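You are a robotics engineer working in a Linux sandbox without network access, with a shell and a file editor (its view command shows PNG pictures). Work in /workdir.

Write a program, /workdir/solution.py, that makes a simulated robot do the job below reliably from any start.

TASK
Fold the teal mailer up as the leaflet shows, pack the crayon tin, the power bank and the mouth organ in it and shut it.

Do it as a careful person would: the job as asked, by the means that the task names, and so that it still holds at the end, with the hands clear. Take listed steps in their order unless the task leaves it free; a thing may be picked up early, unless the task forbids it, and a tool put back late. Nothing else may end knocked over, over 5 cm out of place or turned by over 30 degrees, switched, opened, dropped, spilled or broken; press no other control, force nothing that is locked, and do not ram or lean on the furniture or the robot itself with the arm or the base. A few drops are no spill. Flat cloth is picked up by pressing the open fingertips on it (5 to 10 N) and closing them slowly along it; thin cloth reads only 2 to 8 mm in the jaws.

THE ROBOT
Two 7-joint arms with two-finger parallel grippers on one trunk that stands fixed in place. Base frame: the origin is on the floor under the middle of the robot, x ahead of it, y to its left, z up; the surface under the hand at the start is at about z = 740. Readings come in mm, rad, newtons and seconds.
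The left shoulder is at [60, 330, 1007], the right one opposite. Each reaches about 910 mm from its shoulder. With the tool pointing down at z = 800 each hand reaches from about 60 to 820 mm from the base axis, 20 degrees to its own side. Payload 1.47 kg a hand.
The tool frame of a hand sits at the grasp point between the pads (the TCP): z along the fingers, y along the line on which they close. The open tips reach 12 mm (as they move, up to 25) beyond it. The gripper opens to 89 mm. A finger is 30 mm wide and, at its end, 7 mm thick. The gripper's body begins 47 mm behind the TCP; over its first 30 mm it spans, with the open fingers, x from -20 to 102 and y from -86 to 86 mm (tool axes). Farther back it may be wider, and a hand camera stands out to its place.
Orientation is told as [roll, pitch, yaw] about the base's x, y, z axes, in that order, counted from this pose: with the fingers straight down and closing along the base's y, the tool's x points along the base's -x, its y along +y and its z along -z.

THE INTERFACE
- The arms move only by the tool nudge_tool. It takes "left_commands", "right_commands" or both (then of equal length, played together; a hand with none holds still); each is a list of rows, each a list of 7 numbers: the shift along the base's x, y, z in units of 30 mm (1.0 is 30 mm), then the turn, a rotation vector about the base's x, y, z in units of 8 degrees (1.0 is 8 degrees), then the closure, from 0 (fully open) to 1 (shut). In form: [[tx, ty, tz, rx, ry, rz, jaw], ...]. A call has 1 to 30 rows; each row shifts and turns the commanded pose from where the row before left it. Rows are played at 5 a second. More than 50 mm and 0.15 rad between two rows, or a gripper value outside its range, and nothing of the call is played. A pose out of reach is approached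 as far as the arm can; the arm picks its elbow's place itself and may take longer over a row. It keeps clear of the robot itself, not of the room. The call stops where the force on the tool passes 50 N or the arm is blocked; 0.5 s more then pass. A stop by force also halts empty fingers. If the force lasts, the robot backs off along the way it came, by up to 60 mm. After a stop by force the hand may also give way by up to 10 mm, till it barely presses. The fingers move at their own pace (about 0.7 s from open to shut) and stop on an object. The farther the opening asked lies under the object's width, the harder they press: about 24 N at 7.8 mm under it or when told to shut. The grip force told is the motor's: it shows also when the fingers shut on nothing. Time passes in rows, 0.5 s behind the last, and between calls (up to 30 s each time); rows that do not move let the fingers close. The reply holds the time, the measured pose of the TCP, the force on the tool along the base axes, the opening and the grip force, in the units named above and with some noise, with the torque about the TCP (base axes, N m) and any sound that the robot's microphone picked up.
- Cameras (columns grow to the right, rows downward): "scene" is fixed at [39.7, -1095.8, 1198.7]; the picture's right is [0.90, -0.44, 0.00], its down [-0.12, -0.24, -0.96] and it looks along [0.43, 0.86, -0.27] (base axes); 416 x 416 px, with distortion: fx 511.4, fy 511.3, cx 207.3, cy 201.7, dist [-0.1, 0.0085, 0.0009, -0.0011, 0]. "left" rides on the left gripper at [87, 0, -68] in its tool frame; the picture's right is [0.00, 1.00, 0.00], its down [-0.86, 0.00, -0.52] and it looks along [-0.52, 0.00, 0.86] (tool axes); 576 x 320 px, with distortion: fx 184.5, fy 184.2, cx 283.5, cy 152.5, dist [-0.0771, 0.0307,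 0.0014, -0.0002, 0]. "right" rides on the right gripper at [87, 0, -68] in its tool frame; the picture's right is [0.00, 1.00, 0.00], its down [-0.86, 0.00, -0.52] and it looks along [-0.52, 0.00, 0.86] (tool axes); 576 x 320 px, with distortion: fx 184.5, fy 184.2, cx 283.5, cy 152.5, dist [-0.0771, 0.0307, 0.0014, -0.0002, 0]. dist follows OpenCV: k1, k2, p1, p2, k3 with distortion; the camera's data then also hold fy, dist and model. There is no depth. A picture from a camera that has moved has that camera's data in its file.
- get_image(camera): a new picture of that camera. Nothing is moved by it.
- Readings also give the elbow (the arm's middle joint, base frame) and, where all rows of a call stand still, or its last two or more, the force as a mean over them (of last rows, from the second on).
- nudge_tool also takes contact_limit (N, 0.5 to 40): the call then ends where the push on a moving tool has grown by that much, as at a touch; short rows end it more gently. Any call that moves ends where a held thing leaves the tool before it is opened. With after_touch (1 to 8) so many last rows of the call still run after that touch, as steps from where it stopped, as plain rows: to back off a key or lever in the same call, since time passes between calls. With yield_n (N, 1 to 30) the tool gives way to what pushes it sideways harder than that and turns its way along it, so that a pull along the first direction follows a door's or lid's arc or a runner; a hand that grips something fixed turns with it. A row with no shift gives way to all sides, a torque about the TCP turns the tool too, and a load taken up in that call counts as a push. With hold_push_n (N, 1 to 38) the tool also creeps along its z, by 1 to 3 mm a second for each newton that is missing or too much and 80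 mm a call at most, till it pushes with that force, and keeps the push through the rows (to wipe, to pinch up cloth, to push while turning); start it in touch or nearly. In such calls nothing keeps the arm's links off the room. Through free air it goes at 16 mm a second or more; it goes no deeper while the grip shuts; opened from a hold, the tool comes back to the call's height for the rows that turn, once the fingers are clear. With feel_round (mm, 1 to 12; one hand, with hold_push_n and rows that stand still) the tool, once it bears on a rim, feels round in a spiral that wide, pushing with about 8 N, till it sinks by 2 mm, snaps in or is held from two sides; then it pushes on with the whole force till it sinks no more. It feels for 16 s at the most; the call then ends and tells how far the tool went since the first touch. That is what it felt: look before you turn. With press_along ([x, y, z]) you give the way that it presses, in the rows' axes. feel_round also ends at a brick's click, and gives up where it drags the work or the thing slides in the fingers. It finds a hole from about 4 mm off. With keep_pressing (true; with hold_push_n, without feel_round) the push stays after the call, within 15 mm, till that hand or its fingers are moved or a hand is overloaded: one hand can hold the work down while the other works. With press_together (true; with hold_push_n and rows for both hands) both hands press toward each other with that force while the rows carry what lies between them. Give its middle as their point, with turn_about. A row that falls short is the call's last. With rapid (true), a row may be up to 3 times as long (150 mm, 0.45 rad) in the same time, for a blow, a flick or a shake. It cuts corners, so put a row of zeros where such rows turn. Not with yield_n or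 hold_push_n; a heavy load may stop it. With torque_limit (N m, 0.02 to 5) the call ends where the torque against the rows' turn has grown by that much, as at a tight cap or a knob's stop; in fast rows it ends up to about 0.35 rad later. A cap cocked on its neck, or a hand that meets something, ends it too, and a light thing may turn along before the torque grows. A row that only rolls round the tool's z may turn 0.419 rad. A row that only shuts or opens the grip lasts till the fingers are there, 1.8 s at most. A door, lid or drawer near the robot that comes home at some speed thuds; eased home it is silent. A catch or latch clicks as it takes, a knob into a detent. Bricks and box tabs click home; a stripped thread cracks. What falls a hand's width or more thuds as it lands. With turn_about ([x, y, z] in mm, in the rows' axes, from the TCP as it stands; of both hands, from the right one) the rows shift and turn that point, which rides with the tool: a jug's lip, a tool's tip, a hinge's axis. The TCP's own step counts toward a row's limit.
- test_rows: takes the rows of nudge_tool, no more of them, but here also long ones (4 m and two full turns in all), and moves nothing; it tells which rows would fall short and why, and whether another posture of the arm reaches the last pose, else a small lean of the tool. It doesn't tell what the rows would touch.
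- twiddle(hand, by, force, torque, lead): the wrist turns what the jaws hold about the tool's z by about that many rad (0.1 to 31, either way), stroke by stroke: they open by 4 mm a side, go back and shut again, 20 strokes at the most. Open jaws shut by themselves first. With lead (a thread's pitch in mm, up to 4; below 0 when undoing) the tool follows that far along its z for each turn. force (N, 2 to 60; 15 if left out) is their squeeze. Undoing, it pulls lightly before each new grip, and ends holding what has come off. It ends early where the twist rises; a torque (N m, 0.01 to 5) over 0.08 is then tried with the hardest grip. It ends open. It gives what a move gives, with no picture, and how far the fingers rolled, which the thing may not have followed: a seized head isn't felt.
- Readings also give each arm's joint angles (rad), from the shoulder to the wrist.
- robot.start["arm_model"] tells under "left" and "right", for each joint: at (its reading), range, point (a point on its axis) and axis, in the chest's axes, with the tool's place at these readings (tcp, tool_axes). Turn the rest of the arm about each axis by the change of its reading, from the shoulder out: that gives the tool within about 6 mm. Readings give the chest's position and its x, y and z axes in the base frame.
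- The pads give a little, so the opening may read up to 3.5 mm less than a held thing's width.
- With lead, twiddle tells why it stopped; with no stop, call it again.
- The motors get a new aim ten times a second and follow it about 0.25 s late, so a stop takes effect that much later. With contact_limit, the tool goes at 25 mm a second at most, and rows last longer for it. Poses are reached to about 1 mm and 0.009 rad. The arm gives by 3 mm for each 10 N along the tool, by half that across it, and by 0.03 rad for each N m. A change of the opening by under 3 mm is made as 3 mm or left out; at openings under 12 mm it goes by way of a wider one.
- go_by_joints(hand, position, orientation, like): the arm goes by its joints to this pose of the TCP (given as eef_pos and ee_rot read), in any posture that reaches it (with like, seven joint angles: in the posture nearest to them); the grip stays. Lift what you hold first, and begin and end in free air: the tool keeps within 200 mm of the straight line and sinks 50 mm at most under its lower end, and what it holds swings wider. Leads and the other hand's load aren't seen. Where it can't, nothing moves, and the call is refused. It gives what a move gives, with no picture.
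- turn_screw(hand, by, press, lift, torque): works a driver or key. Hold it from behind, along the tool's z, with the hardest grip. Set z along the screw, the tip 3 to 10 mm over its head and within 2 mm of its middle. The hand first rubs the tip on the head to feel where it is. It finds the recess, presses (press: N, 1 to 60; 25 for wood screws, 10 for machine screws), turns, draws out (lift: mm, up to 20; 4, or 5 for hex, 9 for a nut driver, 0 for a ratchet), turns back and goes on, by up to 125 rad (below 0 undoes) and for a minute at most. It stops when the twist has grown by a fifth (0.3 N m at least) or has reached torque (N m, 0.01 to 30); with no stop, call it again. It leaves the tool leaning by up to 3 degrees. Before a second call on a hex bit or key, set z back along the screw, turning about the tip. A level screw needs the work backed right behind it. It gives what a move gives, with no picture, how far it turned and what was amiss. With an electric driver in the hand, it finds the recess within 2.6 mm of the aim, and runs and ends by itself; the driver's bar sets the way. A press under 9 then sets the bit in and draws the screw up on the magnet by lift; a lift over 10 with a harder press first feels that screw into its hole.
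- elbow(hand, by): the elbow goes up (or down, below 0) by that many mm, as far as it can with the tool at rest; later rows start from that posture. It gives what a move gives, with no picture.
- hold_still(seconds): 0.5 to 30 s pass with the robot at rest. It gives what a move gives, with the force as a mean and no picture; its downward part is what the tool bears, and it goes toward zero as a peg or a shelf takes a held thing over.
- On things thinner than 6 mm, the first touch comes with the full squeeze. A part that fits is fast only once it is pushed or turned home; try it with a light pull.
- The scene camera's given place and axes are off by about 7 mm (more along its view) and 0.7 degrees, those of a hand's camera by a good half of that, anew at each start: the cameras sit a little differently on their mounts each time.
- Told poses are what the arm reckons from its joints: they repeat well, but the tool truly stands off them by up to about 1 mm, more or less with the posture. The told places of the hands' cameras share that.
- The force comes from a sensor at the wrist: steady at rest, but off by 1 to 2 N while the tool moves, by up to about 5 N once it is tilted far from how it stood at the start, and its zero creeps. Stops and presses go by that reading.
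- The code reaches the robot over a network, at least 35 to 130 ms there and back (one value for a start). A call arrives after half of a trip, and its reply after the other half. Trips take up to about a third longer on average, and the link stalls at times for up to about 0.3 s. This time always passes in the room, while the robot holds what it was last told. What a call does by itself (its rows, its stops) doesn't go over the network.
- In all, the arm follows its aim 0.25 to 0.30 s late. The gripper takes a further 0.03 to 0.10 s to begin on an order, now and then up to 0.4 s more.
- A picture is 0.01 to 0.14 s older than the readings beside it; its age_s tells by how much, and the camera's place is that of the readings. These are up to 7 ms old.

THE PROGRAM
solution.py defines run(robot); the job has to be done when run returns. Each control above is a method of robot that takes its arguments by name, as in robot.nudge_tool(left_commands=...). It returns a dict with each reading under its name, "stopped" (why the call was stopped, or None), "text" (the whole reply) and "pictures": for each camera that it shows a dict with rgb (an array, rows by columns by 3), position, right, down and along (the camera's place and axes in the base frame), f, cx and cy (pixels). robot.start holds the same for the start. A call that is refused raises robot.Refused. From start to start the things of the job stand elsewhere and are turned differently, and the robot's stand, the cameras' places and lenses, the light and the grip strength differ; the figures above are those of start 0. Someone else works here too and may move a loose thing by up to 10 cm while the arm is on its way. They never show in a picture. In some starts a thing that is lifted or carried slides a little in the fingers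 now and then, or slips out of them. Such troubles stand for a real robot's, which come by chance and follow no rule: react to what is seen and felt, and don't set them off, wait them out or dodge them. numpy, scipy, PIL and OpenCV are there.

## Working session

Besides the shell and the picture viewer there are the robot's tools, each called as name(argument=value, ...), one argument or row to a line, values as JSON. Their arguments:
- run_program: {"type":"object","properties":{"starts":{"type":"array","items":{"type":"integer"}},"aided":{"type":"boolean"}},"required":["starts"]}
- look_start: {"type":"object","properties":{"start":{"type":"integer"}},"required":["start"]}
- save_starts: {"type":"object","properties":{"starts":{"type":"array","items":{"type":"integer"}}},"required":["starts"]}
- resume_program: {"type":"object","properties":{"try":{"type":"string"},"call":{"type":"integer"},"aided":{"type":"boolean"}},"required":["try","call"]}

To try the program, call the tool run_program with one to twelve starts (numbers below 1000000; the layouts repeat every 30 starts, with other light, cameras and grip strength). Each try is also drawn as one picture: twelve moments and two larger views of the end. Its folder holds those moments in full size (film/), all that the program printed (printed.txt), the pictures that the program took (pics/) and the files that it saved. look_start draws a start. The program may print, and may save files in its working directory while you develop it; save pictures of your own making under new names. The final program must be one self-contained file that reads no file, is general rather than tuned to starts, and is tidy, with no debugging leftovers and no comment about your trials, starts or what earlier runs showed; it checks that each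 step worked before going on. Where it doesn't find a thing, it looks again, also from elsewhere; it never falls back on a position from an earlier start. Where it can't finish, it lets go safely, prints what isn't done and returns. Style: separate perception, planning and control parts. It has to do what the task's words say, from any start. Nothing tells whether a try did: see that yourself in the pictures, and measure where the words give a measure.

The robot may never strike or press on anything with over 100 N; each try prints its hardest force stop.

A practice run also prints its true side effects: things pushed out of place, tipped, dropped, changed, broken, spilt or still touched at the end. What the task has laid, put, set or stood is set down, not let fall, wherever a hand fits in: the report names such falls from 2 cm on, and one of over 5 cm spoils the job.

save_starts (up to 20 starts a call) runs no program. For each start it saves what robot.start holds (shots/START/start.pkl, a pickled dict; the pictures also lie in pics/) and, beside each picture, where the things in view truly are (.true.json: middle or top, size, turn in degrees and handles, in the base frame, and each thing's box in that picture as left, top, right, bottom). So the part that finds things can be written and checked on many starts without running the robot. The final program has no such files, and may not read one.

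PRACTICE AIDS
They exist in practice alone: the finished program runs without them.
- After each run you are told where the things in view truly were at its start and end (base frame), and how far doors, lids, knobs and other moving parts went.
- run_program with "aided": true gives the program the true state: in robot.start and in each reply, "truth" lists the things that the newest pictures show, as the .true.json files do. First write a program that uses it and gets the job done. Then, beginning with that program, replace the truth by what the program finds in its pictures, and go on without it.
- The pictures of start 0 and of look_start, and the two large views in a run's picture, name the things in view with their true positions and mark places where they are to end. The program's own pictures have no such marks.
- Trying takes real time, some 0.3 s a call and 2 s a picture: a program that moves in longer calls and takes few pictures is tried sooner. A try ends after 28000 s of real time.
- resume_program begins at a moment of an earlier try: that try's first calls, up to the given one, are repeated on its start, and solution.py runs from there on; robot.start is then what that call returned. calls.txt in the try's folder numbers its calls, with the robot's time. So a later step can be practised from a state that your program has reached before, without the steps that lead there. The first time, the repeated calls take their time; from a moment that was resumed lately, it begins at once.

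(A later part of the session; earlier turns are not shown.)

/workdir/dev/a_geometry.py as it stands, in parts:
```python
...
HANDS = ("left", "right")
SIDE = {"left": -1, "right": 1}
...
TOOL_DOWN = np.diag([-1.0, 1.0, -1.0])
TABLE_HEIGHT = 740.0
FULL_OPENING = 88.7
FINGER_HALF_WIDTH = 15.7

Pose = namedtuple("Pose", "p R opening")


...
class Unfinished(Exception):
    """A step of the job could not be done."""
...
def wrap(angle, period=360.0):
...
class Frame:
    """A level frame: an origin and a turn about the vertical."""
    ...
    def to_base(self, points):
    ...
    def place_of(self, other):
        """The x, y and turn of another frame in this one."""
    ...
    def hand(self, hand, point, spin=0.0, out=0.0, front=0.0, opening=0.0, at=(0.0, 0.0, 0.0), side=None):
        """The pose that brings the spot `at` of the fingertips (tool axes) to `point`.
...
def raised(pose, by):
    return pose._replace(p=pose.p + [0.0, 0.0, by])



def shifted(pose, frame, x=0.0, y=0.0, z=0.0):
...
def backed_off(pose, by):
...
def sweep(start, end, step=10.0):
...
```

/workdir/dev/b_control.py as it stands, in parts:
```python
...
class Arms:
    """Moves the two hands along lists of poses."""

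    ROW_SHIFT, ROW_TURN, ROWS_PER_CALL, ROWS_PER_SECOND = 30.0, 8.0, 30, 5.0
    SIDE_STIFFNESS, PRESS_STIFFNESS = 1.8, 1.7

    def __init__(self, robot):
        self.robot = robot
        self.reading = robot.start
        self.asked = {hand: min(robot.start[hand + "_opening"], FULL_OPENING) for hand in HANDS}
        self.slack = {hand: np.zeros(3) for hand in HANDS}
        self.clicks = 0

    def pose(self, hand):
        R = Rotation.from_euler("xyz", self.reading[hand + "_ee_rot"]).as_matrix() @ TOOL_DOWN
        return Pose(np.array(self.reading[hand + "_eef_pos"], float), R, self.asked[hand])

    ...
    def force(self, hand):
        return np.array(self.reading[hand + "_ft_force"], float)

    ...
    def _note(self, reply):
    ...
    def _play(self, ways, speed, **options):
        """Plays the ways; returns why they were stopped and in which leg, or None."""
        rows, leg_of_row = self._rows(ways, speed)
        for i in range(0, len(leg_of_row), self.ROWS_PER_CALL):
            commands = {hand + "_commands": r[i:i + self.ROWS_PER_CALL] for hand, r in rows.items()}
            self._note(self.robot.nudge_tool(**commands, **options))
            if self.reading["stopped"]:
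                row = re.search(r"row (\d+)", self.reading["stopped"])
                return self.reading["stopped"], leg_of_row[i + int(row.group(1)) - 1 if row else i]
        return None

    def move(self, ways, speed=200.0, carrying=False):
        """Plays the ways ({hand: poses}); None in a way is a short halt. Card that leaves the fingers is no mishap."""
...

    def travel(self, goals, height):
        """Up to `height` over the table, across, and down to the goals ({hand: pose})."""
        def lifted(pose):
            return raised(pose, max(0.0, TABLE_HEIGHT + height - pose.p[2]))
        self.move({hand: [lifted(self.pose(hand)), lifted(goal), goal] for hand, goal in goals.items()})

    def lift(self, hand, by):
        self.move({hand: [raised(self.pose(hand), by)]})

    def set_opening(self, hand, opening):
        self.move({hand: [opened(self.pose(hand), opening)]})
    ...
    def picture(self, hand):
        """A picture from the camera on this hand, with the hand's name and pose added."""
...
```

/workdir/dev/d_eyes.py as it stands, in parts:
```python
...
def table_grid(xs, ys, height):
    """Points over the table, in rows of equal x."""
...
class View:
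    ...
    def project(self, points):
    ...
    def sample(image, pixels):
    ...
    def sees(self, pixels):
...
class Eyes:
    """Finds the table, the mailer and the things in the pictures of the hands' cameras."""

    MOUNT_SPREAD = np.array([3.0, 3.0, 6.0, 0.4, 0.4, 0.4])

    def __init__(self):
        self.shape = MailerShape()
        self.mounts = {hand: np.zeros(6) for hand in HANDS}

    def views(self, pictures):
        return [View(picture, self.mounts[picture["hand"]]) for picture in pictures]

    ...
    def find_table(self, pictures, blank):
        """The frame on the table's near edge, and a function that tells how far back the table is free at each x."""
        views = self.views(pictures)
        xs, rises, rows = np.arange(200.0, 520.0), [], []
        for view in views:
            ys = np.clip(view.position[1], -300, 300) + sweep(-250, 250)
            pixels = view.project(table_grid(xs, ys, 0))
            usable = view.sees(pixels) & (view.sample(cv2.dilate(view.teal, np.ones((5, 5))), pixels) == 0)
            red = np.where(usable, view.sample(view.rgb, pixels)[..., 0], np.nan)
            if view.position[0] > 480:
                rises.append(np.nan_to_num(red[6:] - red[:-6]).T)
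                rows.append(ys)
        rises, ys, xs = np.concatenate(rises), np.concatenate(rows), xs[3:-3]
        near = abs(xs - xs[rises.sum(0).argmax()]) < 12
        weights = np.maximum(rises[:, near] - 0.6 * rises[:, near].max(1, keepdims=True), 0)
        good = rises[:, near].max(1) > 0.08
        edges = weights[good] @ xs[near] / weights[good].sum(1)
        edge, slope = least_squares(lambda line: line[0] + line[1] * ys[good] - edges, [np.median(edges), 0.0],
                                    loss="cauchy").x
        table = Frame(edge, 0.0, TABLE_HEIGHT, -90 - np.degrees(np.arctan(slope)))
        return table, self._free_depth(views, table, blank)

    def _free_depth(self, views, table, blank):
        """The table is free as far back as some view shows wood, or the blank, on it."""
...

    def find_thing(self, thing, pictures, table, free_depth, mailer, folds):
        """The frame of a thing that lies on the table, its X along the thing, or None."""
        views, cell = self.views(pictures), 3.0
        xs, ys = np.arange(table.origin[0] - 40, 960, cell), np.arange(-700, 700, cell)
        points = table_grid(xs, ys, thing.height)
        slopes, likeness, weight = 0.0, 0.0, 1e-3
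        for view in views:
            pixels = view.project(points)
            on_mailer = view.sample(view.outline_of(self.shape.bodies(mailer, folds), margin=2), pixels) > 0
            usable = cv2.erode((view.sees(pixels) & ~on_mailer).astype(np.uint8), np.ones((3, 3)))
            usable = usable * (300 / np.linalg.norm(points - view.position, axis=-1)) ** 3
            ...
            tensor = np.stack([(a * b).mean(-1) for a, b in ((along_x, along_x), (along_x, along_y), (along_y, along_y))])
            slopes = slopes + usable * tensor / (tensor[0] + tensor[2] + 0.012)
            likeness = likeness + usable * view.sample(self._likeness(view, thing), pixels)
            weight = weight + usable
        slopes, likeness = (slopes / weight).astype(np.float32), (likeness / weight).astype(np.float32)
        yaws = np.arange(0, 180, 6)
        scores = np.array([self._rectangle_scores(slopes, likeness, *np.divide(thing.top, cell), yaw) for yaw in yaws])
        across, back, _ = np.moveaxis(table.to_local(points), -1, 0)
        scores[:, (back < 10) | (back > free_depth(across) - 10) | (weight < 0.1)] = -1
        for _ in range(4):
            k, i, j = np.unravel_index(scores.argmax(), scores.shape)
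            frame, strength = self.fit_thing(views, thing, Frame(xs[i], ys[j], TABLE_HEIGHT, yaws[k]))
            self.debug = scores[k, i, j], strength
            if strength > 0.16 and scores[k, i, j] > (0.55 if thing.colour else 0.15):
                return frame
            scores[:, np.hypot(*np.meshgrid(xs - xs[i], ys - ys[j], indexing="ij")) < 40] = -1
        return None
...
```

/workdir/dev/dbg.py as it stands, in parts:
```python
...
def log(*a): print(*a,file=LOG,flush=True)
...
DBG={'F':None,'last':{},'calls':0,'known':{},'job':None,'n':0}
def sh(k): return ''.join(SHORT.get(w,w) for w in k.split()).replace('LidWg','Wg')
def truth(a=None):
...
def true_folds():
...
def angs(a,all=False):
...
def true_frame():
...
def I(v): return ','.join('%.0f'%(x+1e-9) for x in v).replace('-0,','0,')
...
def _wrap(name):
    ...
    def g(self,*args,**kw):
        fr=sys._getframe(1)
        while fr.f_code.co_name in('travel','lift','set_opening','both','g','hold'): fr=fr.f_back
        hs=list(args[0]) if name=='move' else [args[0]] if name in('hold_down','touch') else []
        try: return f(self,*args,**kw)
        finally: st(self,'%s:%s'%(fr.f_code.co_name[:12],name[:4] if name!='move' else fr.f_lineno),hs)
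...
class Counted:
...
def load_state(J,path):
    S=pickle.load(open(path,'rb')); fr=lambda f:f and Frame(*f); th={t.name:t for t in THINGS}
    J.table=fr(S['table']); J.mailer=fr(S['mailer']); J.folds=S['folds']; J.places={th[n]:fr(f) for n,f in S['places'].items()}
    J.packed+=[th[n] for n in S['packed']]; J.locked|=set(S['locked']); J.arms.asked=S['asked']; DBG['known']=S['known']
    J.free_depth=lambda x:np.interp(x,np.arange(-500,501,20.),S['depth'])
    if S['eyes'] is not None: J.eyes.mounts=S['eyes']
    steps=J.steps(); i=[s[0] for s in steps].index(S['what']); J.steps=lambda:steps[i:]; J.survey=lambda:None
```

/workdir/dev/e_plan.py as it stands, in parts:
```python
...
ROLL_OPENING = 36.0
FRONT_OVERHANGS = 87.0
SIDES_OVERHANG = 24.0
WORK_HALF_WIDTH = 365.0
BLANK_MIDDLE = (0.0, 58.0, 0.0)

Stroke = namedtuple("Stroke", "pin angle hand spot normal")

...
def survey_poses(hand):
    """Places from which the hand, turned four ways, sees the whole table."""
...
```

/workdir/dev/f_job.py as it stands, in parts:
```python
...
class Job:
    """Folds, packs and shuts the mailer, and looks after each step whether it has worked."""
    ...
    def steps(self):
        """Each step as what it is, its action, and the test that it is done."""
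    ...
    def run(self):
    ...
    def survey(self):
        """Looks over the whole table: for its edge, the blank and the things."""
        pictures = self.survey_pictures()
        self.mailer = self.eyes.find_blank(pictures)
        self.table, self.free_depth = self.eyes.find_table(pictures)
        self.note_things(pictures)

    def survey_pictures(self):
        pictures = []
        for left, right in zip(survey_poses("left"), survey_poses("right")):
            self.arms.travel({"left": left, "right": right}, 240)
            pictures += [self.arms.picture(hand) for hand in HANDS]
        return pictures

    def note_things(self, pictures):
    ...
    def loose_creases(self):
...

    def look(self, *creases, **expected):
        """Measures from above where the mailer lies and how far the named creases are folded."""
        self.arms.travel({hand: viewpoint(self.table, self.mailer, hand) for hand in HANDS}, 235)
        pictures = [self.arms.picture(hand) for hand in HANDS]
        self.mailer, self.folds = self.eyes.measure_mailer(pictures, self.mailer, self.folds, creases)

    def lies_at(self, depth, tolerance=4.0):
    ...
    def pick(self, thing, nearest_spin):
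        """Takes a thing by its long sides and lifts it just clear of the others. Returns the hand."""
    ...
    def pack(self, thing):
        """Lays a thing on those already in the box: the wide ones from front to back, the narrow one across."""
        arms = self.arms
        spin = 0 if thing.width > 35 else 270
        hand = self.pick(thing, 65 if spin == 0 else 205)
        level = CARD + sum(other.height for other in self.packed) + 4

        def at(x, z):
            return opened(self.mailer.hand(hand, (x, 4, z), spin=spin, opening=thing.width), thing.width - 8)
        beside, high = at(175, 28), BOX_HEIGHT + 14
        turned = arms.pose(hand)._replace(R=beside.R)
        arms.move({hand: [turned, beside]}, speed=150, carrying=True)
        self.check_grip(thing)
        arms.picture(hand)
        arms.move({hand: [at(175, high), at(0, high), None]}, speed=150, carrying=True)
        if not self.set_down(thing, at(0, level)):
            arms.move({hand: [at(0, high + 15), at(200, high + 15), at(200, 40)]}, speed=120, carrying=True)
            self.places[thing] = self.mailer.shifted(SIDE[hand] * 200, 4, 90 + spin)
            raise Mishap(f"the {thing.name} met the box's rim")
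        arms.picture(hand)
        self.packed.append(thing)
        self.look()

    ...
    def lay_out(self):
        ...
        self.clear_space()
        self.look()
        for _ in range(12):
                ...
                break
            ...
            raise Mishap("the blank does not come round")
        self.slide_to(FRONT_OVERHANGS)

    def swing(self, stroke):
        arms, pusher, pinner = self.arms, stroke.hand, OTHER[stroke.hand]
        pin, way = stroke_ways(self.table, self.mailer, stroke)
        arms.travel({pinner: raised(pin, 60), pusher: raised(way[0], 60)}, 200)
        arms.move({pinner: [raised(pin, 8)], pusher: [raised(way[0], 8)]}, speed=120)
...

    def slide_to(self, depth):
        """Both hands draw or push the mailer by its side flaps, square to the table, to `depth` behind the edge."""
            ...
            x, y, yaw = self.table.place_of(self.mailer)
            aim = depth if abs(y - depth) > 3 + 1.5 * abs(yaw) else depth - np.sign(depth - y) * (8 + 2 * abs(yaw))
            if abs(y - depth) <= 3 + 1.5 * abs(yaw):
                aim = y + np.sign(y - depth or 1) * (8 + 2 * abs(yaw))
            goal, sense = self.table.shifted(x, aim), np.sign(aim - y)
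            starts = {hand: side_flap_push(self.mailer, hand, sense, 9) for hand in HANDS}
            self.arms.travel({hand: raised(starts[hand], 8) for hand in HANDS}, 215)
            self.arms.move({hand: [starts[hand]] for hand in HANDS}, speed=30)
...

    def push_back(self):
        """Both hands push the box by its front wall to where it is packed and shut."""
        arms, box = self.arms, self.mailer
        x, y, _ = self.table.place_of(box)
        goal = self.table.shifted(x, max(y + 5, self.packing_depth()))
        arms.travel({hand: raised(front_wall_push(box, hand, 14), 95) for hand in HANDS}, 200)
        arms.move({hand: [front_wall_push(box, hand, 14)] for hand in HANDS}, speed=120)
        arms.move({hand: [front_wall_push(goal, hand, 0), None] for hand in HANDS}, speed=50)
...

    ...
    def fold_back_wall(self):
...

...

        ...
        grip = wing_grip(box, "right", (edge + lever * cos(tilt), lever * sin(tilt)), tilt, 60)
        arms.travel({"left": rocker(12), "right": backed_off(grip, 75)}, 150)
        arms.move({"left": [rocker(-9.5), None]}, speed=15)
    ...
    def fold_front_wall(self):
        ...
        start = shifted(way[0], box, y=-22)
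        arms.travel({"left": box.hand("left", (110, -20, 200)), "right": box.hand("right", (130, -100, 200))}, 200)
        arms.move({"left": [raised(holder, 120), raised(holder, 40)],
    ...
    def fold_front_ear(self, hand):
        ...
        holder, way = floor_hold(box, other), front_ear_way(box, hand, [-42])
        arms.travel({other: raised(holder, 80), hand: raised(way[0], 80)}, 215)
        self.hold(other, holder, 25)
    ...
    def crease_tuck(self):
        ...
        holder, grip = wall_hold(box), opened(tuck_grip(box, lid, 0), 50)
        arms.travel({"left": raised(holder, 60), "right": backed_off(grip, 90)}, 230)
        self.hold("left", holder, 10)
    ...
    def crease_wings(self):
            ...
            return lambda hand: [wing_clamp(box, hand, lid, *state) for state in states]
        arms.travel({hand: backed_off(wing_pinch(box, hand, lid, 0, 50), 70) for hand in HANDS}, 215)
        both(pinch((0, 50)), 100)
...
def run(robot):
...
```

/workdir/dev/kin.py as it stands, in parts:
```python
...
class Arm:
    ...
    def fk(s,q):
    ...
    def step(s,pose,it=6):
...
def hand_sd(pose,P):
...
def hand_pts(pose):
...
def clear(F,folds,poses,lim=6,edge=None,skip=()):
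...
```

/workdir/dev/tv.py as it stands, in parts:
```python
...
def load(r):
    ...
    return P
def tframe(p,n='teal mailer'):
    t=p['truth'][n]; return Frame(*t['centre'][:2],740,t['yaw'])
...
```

```bash
cd /workdir; python3 - <<'EOF'
s=open('dev/d_eyes.py').read()
s=s.replace('''        self.mounts = {hand: np.zeros(6) for hand in HANDS}

''','''        self.mounts = {hand: np.zeros(6) for hand in HANDS}
        self.table = self.free_depth = None

''',1)
s=s.replace('''        table = Frame(edge, 0.0, TABLE_HEIGHT, -90 - np.degrees(np.arctan(slope)))
        return table, self._free_depth(views, table, blank)
''','''        self.table = Frame(edge, 0.0, TABLE_HEIGHT, -90 - np.degrees(np.arctan(slope)))
        self.free_depth = self._free_depth(views, self.table, blank)
        return self.table, self.free_depth
''')
s=s.replace('pictures, table, free_depth, mailer, folds):','pictures, mailer, folds):').replace('views, cell = self.views(pictures), 3.0','views, table, cell = self.views(pictures), self.table, 3.0').replace('back > free_depth(across)','back > self.free_depth(across)')
open('dev/d_eyes.py','w').write(s)

s=open('dev/e_plan.py').read()
s=s.replace('FRONT_OVERHANGS = 87.0','FRONT_OVERHANGS = 83.0').replace('SIDES_OVERHANG = 24.0','SIDES_OVERHANG = 20.0')
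s=s.replace('Stroke = namedtuple','EASY_POSTURE = np.radians([80.0, -30.0, -48.0, 118.0, -22.0, 82.0, -140.0])\n\nStroke = namedtuple').replace('(0.0, 58.0, 0.0)\n\nEASY','(0.0, 58.0, 0.0)\nEASY')
open('dev/e_plan.py','w').write(s)

s=open('dev/b_control.py').read()
s=s.replace('''    def lift(self''','''    def take_posture(self, hand, pose, joints):
        """Goes to a pose in the posture that is nearest to `joints`."""
        angles = Rotation.from_matrix(pose.R @ TOOL_DOWN).as_euler("xyz")
        self._note(self.robot.go_by_joints(hand=hand, position=pose.p.tolist(), orientation=angles.tolist(),
                                           like=joints.tolist()))

    def lift(self''')
open('dev/b_control.py','w').write(s)

s=open('dev/f_job.py').read()
s=s.replace('''        pictures = self.survey_pictures()
        self.mailer = self.eyes.find_blank(pictures)
        self.table, self.free_depth = self.eyes.find_table(pictures)
        self.note_things(pictures)
''','''        for hand in sorted(HANDS, key=lambda hand: -abs(self.arms.pose(hand).p[1])):
            self.arms.take_posture(hand, survey_poses(hand)[0], EASY_POSTURE)
        for _ in range(3):
            pictures = self.survey_pictures()
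            self.mailer = self.eyes.find_blank(pictures)
            if self.mailer:
                break
        else:
            raise Unfinished("the blank was not found")
        self.table, self.free_depth = self.eyes.find_table(pictures, self.mailer)
        self.note_things(pictures)
''')
s=s.replace('''    def look(self, *creases, **expected):''','''    def look(self, *creases):''')
s=s.replace('''        self.mailer, self.folds = self.eyes.measure_mailer(pictures, self.mailer, self.folds, creases)
''','''        found = (self.eyes.measure_mailer(pictures, self.mailer, self.folds, creases)
                 or self.eyes.measure_mailer(self.survey_pictures(), self.mailer, self.folds, self.loose_creases()))
        if not found:
            raise Unfinished("the mailer was not found again")
        self.mailer, self.folds = found

    def approach(self, goals, height):
        """Brings the hands near the mailer, and makes sure that it has not been moved meanwhile."""
        self.arms.travel(goals, height)
        pictures = [self.arms.picture(hand) for hand in goals]
''')
s=s.replace('''            aim = depth if abs(y - depth) > 3 + 1.5 * abs(yaw) else depth - np.sign(depth - y) * (8 + 2 * abs(yaw))
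            if abs(y - depth) <= 3 + 1.5 * abs(yaw):
                aim = y + np.sign(y - depth or 1) * (8 + 2 * abs(yaw))
''','''            room_to_square = abs(y - depth) > 3.5 * abs(yaw)
            aim = depth if room_to_square else depth + 8 + 7 * abs(yaw)
''')
s=s.replace('''        arms, box = self.arms, self.mailer
        self.slide_to(FRONT_OVERHANGS)
        box = self.mailer
        edge, tilt = -self.table.place_of(box)[1], 16.0
''','''        self.slide_to(FRONT_OVERHANGS)
        arms, box = self.arms, self.mailer
        edge, tilt = -self.table.place_of(box)[1] - 4, 16.0
''')
for old in ['arms.travel({pinner:','self.arms.travel({hand: raised(starts','arms.travel({hand: raised(front_wall_push','arms.travel({"left": rocker','arms.travel({"left": box.hand("left", (110','arms.travel({other: raised(holder','arms.travel({"left": raised(holder','arms.travel({hand: backed_off(wing_pinch']:
    assert old in s,old
    s=s.replace(old,old.replace('self.arms.travel','self.approach').replace('arms.travel','self.approach'))
open('dev/f_job.py','w').write(s)
s=open('dev/dbg.py').read()
s=s.replace("'both','g','hold')","'both','g','hold','approach')").replace("    if S['eyes'] is","    J.eyes.table,J.eyes.free_depth=J.table,J.free_depth\n    if S['eyes'] is")
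open('dev/dbg.py','w').write(s)
EOF
cat > dev/fake.py <<'EOF'
import sys,json,time
exec(open('/workdir/dev/kin.py').read())
exec(open('/workdir/dev/f_job.py').read())
EDGE={}
class Refused(Exception): pass
class Fake:
    Refused=Refused
    def __init__(s):
        s.A={h:Arm(h) for h in HANDS}; s.P={}; s.seen={}
        for h in HANDS:
            p,R,_,_=s.A[h].fk(s.A[h].q); s.P[h]=Pose(p,R,88.7)
        s.start=s.reply(); s.t=0
    def reply(s):
        r={'text':'','stopped':None,'pictures':{h:{} for h in HANDS}}
        for h in HANDS:
            r[h+'_eef_pos']=s.P[h].p; r[h+'_ee_rot']=Rot.from_matrix(s.P[h].R@TOOL_DOWN).as_euler('xyz'); r[h+'_opening']=s.P[h].opening; r[h+'_ft_force']=[0,0,0]
        return r
    def go_by_joints(s,hand,position,orientation,like):
        s.P[hand]=Pose(np.array(position),Rot.from_euler('xyz',orientation).as_matrix()@TOOL_DOWN,88.7); s.A[hand].q=np.array(like); s.A[hand].step(s.P[hand],20); return s.reply()
    def note(s,k,v,w):
        if k not in s.seen or v<s.seen[k][0]: s.seen[k]=(v,w)
    def nudge_tool(s,**kw):
        fr=sys._getframe(1); names=[]
        while fr.f_code.co_name not in('attempt','run'): names.append(fr.f_code.co_name); fr=fr.f_back
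        free='travel' in names
        tag='<'.join([n for n in names if n not in('_play','move','travel','approach','lift','<lambda>','both','hold')][:2])+('*' if free else '')
        rows={h:kw[h+'_commands'] for h in HANDS if h+'_commands' in kw}
        s.t+=0.6
        for i in range(len(list(rows.values())[0])):
            s.t+=0.2
            for h,R in rows.items():
                r=np.array(R[i]); assert np.linalg.norm(r[:3])*30<=50 and np.linalg.norm(r[3:6])*8<=8.59,(tag,r)
                s.P[h]=Pose(s.P[h].p+r[:3]*30,Rot.from_rotvec(r[3:6]*8,degrees=True).as_matrix()@s.P[h].R,88.7*(1-r[6]))
                a=s.A[h]; e=a.step(s.P[h],4); q=np.degrees(a.q); lim=np.degrees(a.rng); m=np.minimum(q-lim[:,0],lim[:,1]-q)
                if m.min()<4: s.note((tag,h[0],'J%d'%(m.argmin()+1)),m.min(),'')
                if abs(q[5])<14: s.note((tag,h[0],'wrist'),abs(q[5]),'')
                if e>2: s.note((tag,h[0],'short'),-e,'')
            if i%2==0 and np.linalg.norm(s.P['left'].p-s.P['right'].p)<330:
                d=min(v.min() for v in hand_sd(s.P['left'],hand_pts(s.P['right'])).values())
                if d<15: s.note((tag,'HANDS'),d,'')
            if free and J.table and DEEP:
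                for h in rows:
                    if s.P[h].p[2]<740+330:
                        for c in filter(None,clear(J.mailer,J.folds,{h:s.P[h]},lim=4,edge=J.table.origin[0]).split('; ')):
                            k,v=c.rsplit(' ',1); s.note((tag,k),float(v),'')
        return s.reply()
    def get_image(s,camera): return s.reply()
    def hold_still(s,seconds): s.t+=seconds; return s.reply()
class Eyes:
    def find_blank(s,p): return Frame(*TR['teal mailer']['centre'][:2],740,TR['teal mailer']['yaw'])
    def find_table(s,p,b): return Frame(EDGE[N],0,740,-90),lambda x:np.where(abs(x)<280,FOOT.get(N,500),640)+0*x
    def measure_mailer(s,p,f,folds,c): return f,folds
    def find_thing(s,th,p,*a): return J.places.get(th) or Frame(*TR[th.name]['centre'][:2],740,TR[th.name]['yaw'])
Job.check_grip=lambda s,t:None
_p=Job.press_wall_top
def p2(s,h): _p(s,h); s.arms.clicks+=2
Job.press_wall_top=p2
_sw=Job.swing
def sw(s,k): STROKES.append(round(k.angle)); _sw(s,k)
Job.swing=sw
EDGE,FOOT=pickle.load(open('/workdir/dev/edges.pkl','rb'))
DEEP=sys.argv[1]=='deep'
for N in map(int,sys.argv[2:]):
    TR={}
    for c in('left','right','scene'): TR.update({t['name']:t for t in json.load(open(f'/workdir/shots/{N}/pics/000_{c}.true.json'))['things']})
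    STROKES=[]; t=time.time(); R=Fake(); J=Job(R)
    if not DEEP: st=J.steps()[:1]; J.steps=lambda:st
    J.run()
    print(N,'edge',EDGE[N],'yaw %.0f'%wrap(TR['teal mailer']['yaw']+90),STROKES,'sim %.0fs real %.0fs'%(R.t,time.time()-t),'; '.join('%s %.0f'%(' '.join(k),v[0]) for k,v in R.seen.items()),flush=True)
EOF
cat > /tmp/t3.py <<'EOF'
exec(open('/workdir/dev/tv.py').read())
import pickle,json
EDGE={};FOOT={}
for i in range(30):
    S=pickle.load(open(f'/workdir/shots/{i}/start.pkl','rb')); P=[]
    for h in HANDS:
        P.append({**S['pictures'][h],'hand':h,'pose':Pose(np.array(S[h+'_eef_pos']),TOOL_DOWN,88.7)})
    E=Eyes(); TR={}
    for c in('left','right','scene'): TR.update({t['name']:t for t in json.load(open(f'/workdir/shots/{i}/pics/000_{c}.true.json'))['things']})
    F=Frame(*TR['teal mailer']['centre'][:2],740,TR['teal mailer']['yaw']); V=E.views(P); xs=np.arange(200.,520); tot=0
    for v in V:
        px=v.project(table_grid(xs,v.position[1]+sweep(-250,250),0)); u=v.sees(px)&(v.sample(cv2.dilate(v.teal,np.ones((5,5))),px)==0)
        red=np.where(u,v.sample(v.rgb,px)[...,0],np.nan); tot=tot+np.nan_to_num(red[6:]-red[:-6]).sum(1)
    e=xs[3:-3][tot.argmax()]; pv=F.to_base([0,84,0])[0]
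    if tot.max()<6: e=-1
    EDGE[i]=285.5+50*round(((e if e>0 else pv-200)-285.5)/50); EDGE[i]=max(EDGE[i],285.5)
    FOOT[i]=min(505,E._free_depth(V,Frame(EDGE[i],0,740,-90),F)(np.arange(-300,300,10)).min()-5)
    print(i,e,EDGE[i],round(pv-EDGE[i]),FOOT[i],end=' | ')
pickle.dump((EDGE,FOOT),open('/workdir/dev/edges.pkl','wb'))
EOF
python3 /tmp/t3.py; echo; timeout 500 python3 dev/fake.py deep 14 22
```

```text
0 341.0 335.5 303 505 | 1 -1 385.5 177 435.0 | 2 379.0 385.5 176 505 | 3 392.0 385.5 230 435.0 | 4 430.0 435.5 122 505 | 5 374.0 385.5 224 505 | 6 427.0 435.5 220 400.0 | 7 381.0 385.5 184 430.0 | 8 381.0 385.5 214 460.0 | 9 429.0 435.5 182 455.0 | 10 285.0 285.5 198 505 | 11 380.0 385.5 151 505 | 12 335.0 335.5 262 500.0 | 13 331.0 335.5 206 410.0 | 14 281.0 285.5 232 505 | 15 426.0 435.5 205 480.0 | 16 339.0 335.5 206 505 | 17 421.0 435.5 182 490.0 | 18 287.0 285.5 171 505 | 19 291.0 285.5 220 505 | 20 425.0 435.5 181 455.0 | 21 330.0 335.5 195 450.0 | 22 429.0 435.5 208 500.0 | 23 285.0 285.5 218 505 | 24 331.0 335.5 264 505 | 25 332.0 335.5 264 505 | 26 338.0 335.5 303 475.0 | 27 392.0 385.5 121 490.0 | 28 383.0 385.5 250 470.0 | 29 335.0 335.5 202 495.0 | 
14 edge 285.5 yaw -20 [20] sim 705s real 21s look<fold_front_wall* HANDS 4; fold_front_ear HANDS 12; roll_side_wall l wrist 13; hold_down<roll_side_wall l wrist 13; roll_side_wall HANDS 9; roll_side_wall r wrist 13; hold_down<roll_side_wall r wrist 13; push_back l wrist 7; push_back r wrist 6; pick<pack* r J7 -12; pick<pack r J7 -12; touch<pick r J7 -12; set_opening<pick r J7 -11; pack r J7 -21
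22 edge 435.5 yaw 14 [-6] sim 702s real 19s fold_back_wall l wrist 14; hold_down<fold_back_wall l wrist 14; look<fold_front_wall* HANDS 4; fold_front_ear HANDS 12; roll_side_wall HANDS 9; pack r J7 -16
```

```bash
cd /workdir; python3 - <<'EOF'
s=open('dev/b_control.py').read()
a=s.index('    def travel'); b=s.index('    def take_posture')
s=s[:a]+'''    def travel(self, goals, height):
        """Up to `height` over the table, across with the hands well apart, and down to the goals ({hand: pose})."""
        def aloft(poses):
            high = {hand: raised(pose, max(0.0, TABLE_HEIGHT + height - pose.p[2])) for hand, pose in poses.items()}
            crowding = max(0.0, self.TRAVEL_GAP - (poses["left"].p[1] - poses["right"].p[1]))
            return high, {hand: pose._replace(p=pose.p - [0, SIDE[hand] * crowding / 2, 0]) for hand, pose in high.items()}
        stations = [*aloft({hand: self.pose(hand) for hand in HANDS}), *reversed(aloft(goals)), goals]
        self.move({hand: [station[hand] for station in stations] for hand in HANDS})

'''+s[b:]
s=s.replace("    SIDE_STIFFNESS, PRESS_STIFFNESS = 1.8, 1.7\n","    SIDE_STIFFNESS, PRESS_STIFFNESS = 1.8, 1.7\n    TRAVEL_GAP = 260.0\n")
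open('dev/b_control.py','w').write(s)
s=open('dev/f_job.py').read()
s=s.replace('self.pick(thing, 65 if spin == 0 else 205)','self.pick(thing, 85 if spin == 0 else 205)')
open('dev/f_job.py','w').write(s)
EOF
(timeout 560 python3 dev/fake.py flat $(seq 0 14) > /tmp/a.txt 2>&1 &) ; timeout 560 python3 dev/fake.py flat $(seq 15 29) > /tmp/b.txt 2>&1; sleep 20; cat /tmp/a.txt /tmp/b.txt | cut -c1-250
```

```text
0 edge 335.5 yaw -62 [54] sim 78s real 1s 
1 edge 385.5 yaw -7 [-17, 32] sim 112s real 1s 
2 edge 385.5 yaw -159 [55, 88, 16] sim 113s real 2s 
3 edge 385.5 yaw 103 [-87, -16] sim 99s real 1s 
4 edge 435.5 yaw -139 [35, 72, 32] sim 121s real 2s 
5 edge 385.5 yaw -45 [45] sim 65s real 1s 
6 edge 435.5 yaw -36 [12, 24] sim 104s real 1s 
7 edge 385.5 yaw -15 [15] sim 94s real 1s 
8 edge 385.5 yaw -41 [33] sim 112s real 1s 
9 edge 435.5 yaw -174 [38, 88, 40] sim 127s real 2s 
10 edge 285.5 yaw 115 [-67, -48] sim 102s real 1s 
11 edge 385.5 yaw 170 [-74, -56, -40] sim 151s real 2s 
12 edge 335.5 yaw 15 [-15] sim 74s real 1s pick<clear_space* r short -26
13 edge 335.5 yaw 9 [] sim 59s real 0s 
14 edge 285.5 yaw -20 [20] sim 98s real 1s 
15 edge 435.5 yaw -16 [32, -16] sim 93s real 1s 
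16 edge 335.5 yaw 13 [-13] sim 79s real 1s 
17 edge 435.5 yaw -18 [26] sim 84s real 1s pick<clear_space* r short -14
18 edge 285.5 yaw 141 [-85, -48] sim 102s real 1s pick<clear_space* r short -27
19 edge 285.5 yaw -26 [26] sim 89s real 1s 
20 edge 435.5 yaw 8 [32, -40] sim 101s real 1s 
21 edge 335.5 yaw -135 [55, 72] sim 111s real 2s 
22 edge 435.5 yaw 14 [-6] sim 93s real 1s 
23 edge 285.5 yaw 86 [-70, -16] sim 118s real 1s 
24 edge 335.5 yaw -79 [55, 16] sim 96s real 1s 
25 edge 335.5 yaw -7 [15] sim 83s real 1s 
26 edge 335.5 yaw -11 [19] sim 93s real 1s 
27 edge 385.5 yaw -160 [48, 80, 32] sim 128s real 2s 
28 edge 385.5 yaw -17 [17] sim 79s real 1s 
29 edge 335.5 yaw -121 [33, 80] sim 114s real 2s 
```

```bash
cd /workdir; python3 - <<'EOF'
s=open('dev/b_control.py').read()
s=s.replace('''            high = {hand: raised(pose, max(0.0, TABLE_HEIGHT + height - pose.p[2])) for hand, pose in poses.items()}
''','''            high = {hand: within_reach(hand, raised(pose, max(0.0, TABLE_HEIGHT + height - pose.p[2])))
                    for hand, pose in poses.items()}
''')
open('dev/b_control.py','w').write(s)
s=open('dev/a_geometry.py').read()
s=s.replace('''FINGER_HALF_WIDTH = 15.7
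''','''FINGER_HALF_WIDTH = 15.7
SHOULDER = {"left": np.array([60.0, 330.0, 1007.0]), "right": np.array([60.0, -330.0, 1007.0])}
WRIST_REACH, WRIST_TO_TCP = 700.0, 247.0
''')
s=s.replace('''    return pose._replace(p=pose.p + [0.0, 0.0, by])


''','''    return pose._replace(p=pose.p + [0.0, 0.0, by])

''')
s+='''

def within_reach(hand, pose):
    """The pose, drawn in toward the shoulder on its own level if the wrist would not get there."""
    arm = pose.p - WRIST_TO_TCP * pose.R[:, 2] - SHOULDER[hand]
    share = np.sqrt(WRIST_REACH ** 2 - arm[2] ** 2) / np.linalg.norm(arm[:2])
    return pose._replace(p=pose.p - max(0.0, 1 - share) * arm * [1, 1, 0])
'''
open('dev/a_geometry.py','w').write(s)
EOF
cat > dev/stub.py <<'EOF'

class Watched(Eyes):
    "real eyes, errors logged against the truth; HELP: fall back on the truth where far off"
    def find_table(s,p,b):
        T,fd=super().find_table(p,b); log('TABLE %.1f %.2f foot %.0f'%(T.origin[0],T.yaw,fd(np.arange(-400,400,10)).min()),*[I(m[:3]) for m in s.mounts.values()]); return T,fd
    def measure_mailer(s,p,frame,folds,creases):
        r=super().measure_mailer(p,frame,folds,creases)
        if 'teal mailer' not in truth(): return r
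        T=true_folds(); F=true_frame()
        if r is None: log('SEE none'); return (F,{**folds,**{c:T[c] for c in creases if c in T}}) if HELP else None
        d=F.place_of(r[0]); log('SEE %.1f,%.1f,%.1f'%d,*['%s=%.0f(%.0f)'%(sh(c),r[1][c],T.get(c,999)) for c in creases])
        if not HELP: return r
        return (r[0] if np.abs(d).max()<4 else F),{**r[1],**{c:T[c] for c in creases if c in T and abs(T[c]-r[1][c])>10}}
    def find_thing(s,thing,p,*a):
        r=super().find_thing(thing,p,*a); t=truth().get(thing.name)
        if not t: return r
        F=Frame(*t['centre'][:2],740,t['yaw']); d=r and np.array(F.place_of(r))
        if r: d[2]=wrap(d[2],180)
        log('SEE',thing.name,I(d) if r else None,'%.2f %.2f'%s.debug)
        return r if not HELP or r and np.abs(d).max()<6 else F
HELP=True
RESUME=None
def run(robot):
    J=DBG['job']=Job(Counted(robot,RESUME[1] if RESUME else 0)); J.eyes=Watched()
    if RESUME: load_state(J,'/workdir/runs/%s/state%d.pkl'%RESUME)
    J.run(); log('END',angs(J.arms,True))
EOF
./mk dev/stub.py; python3 dev/fake.py flat 12 18;  python3 dev/fake.py deep 14
```

```text
12 edge 335.5 yaw 15 [-15] sim 74s real 1s 
18 edge 285.5 yaw 141 [-85, -48] sim 102s real 1s 
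14 edge 285.5 yaw -20 [20] sim 725s real 21s look<fold_front_wall* r J3 -14; fold_front_ear* r J3 -31; fold_front_ear r J3 -31; fold_front_ear HANDS 12; look<fold_front_ear* r J3 -28; fold_back_ear* r J3 -17; fold_back_ear* r J1 1; fold_back_ear r J1 1; fold_back_ear r J3 -19; look<fold_back_ear* r J1 -4; look<fold_back_ear* r J3 -27; hold_down<fold_front_ear r J3 -31; hold_down<fold_back_ear r J3 -19; slide_to<roll_side_wall* r J3 -4; slide_to<roll_side_wall r J3 2; look<slide_to* r J3 -12; roll_side_wall* r J3 -16; roll_side_wall l wrist 13; hold_down<roll_side_wall l wrist 13; roll_side_wall r J3 -47; roll_side_wall HANDS 9; roll_side_wall r J1 -3; press_wall_top<p2 r J3 -25; look<roll_side_wall* r J3 -18; roll_side_wall r wrist 13; hold_down<roll_side_wall r J3 -15; hold_down<roll_side_wall r wrist 13; push_back* r J3 -7; push_back r J3 -5; push_back l wrist 7; push_back r wrist 6; pick<pack* r J1 -0; pick<pack* r J7 -11; pick<pack r J7 -11; touch<pick r J7 -11; set_opening<pick r J7 -10; pack r J7 -20; pack r J3 -14; touch<set_down r J3 -14; set_opening<set_down r J3 -9; set_down<pack r J3 -9; look<pack* r J3 -9; crease_tuck* r J1 -11; crease_tuck r J1 -15; set_opening<crease_tuck r J1 -7; look<crease_tuck* r J1 -16; look<crease_tuck* r J3 -4; crease_wings* r J3 -7; crease_wings* r J1 -21; crease_wings r J1 -19; crease_wings r J3 -9; look<crease_wings* r J1 -17; look<crease_wings* r J3 -4; shut_lid* r J3 -7; shut_lid r J3 -8; look<shut_lid* r J3 -7
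```

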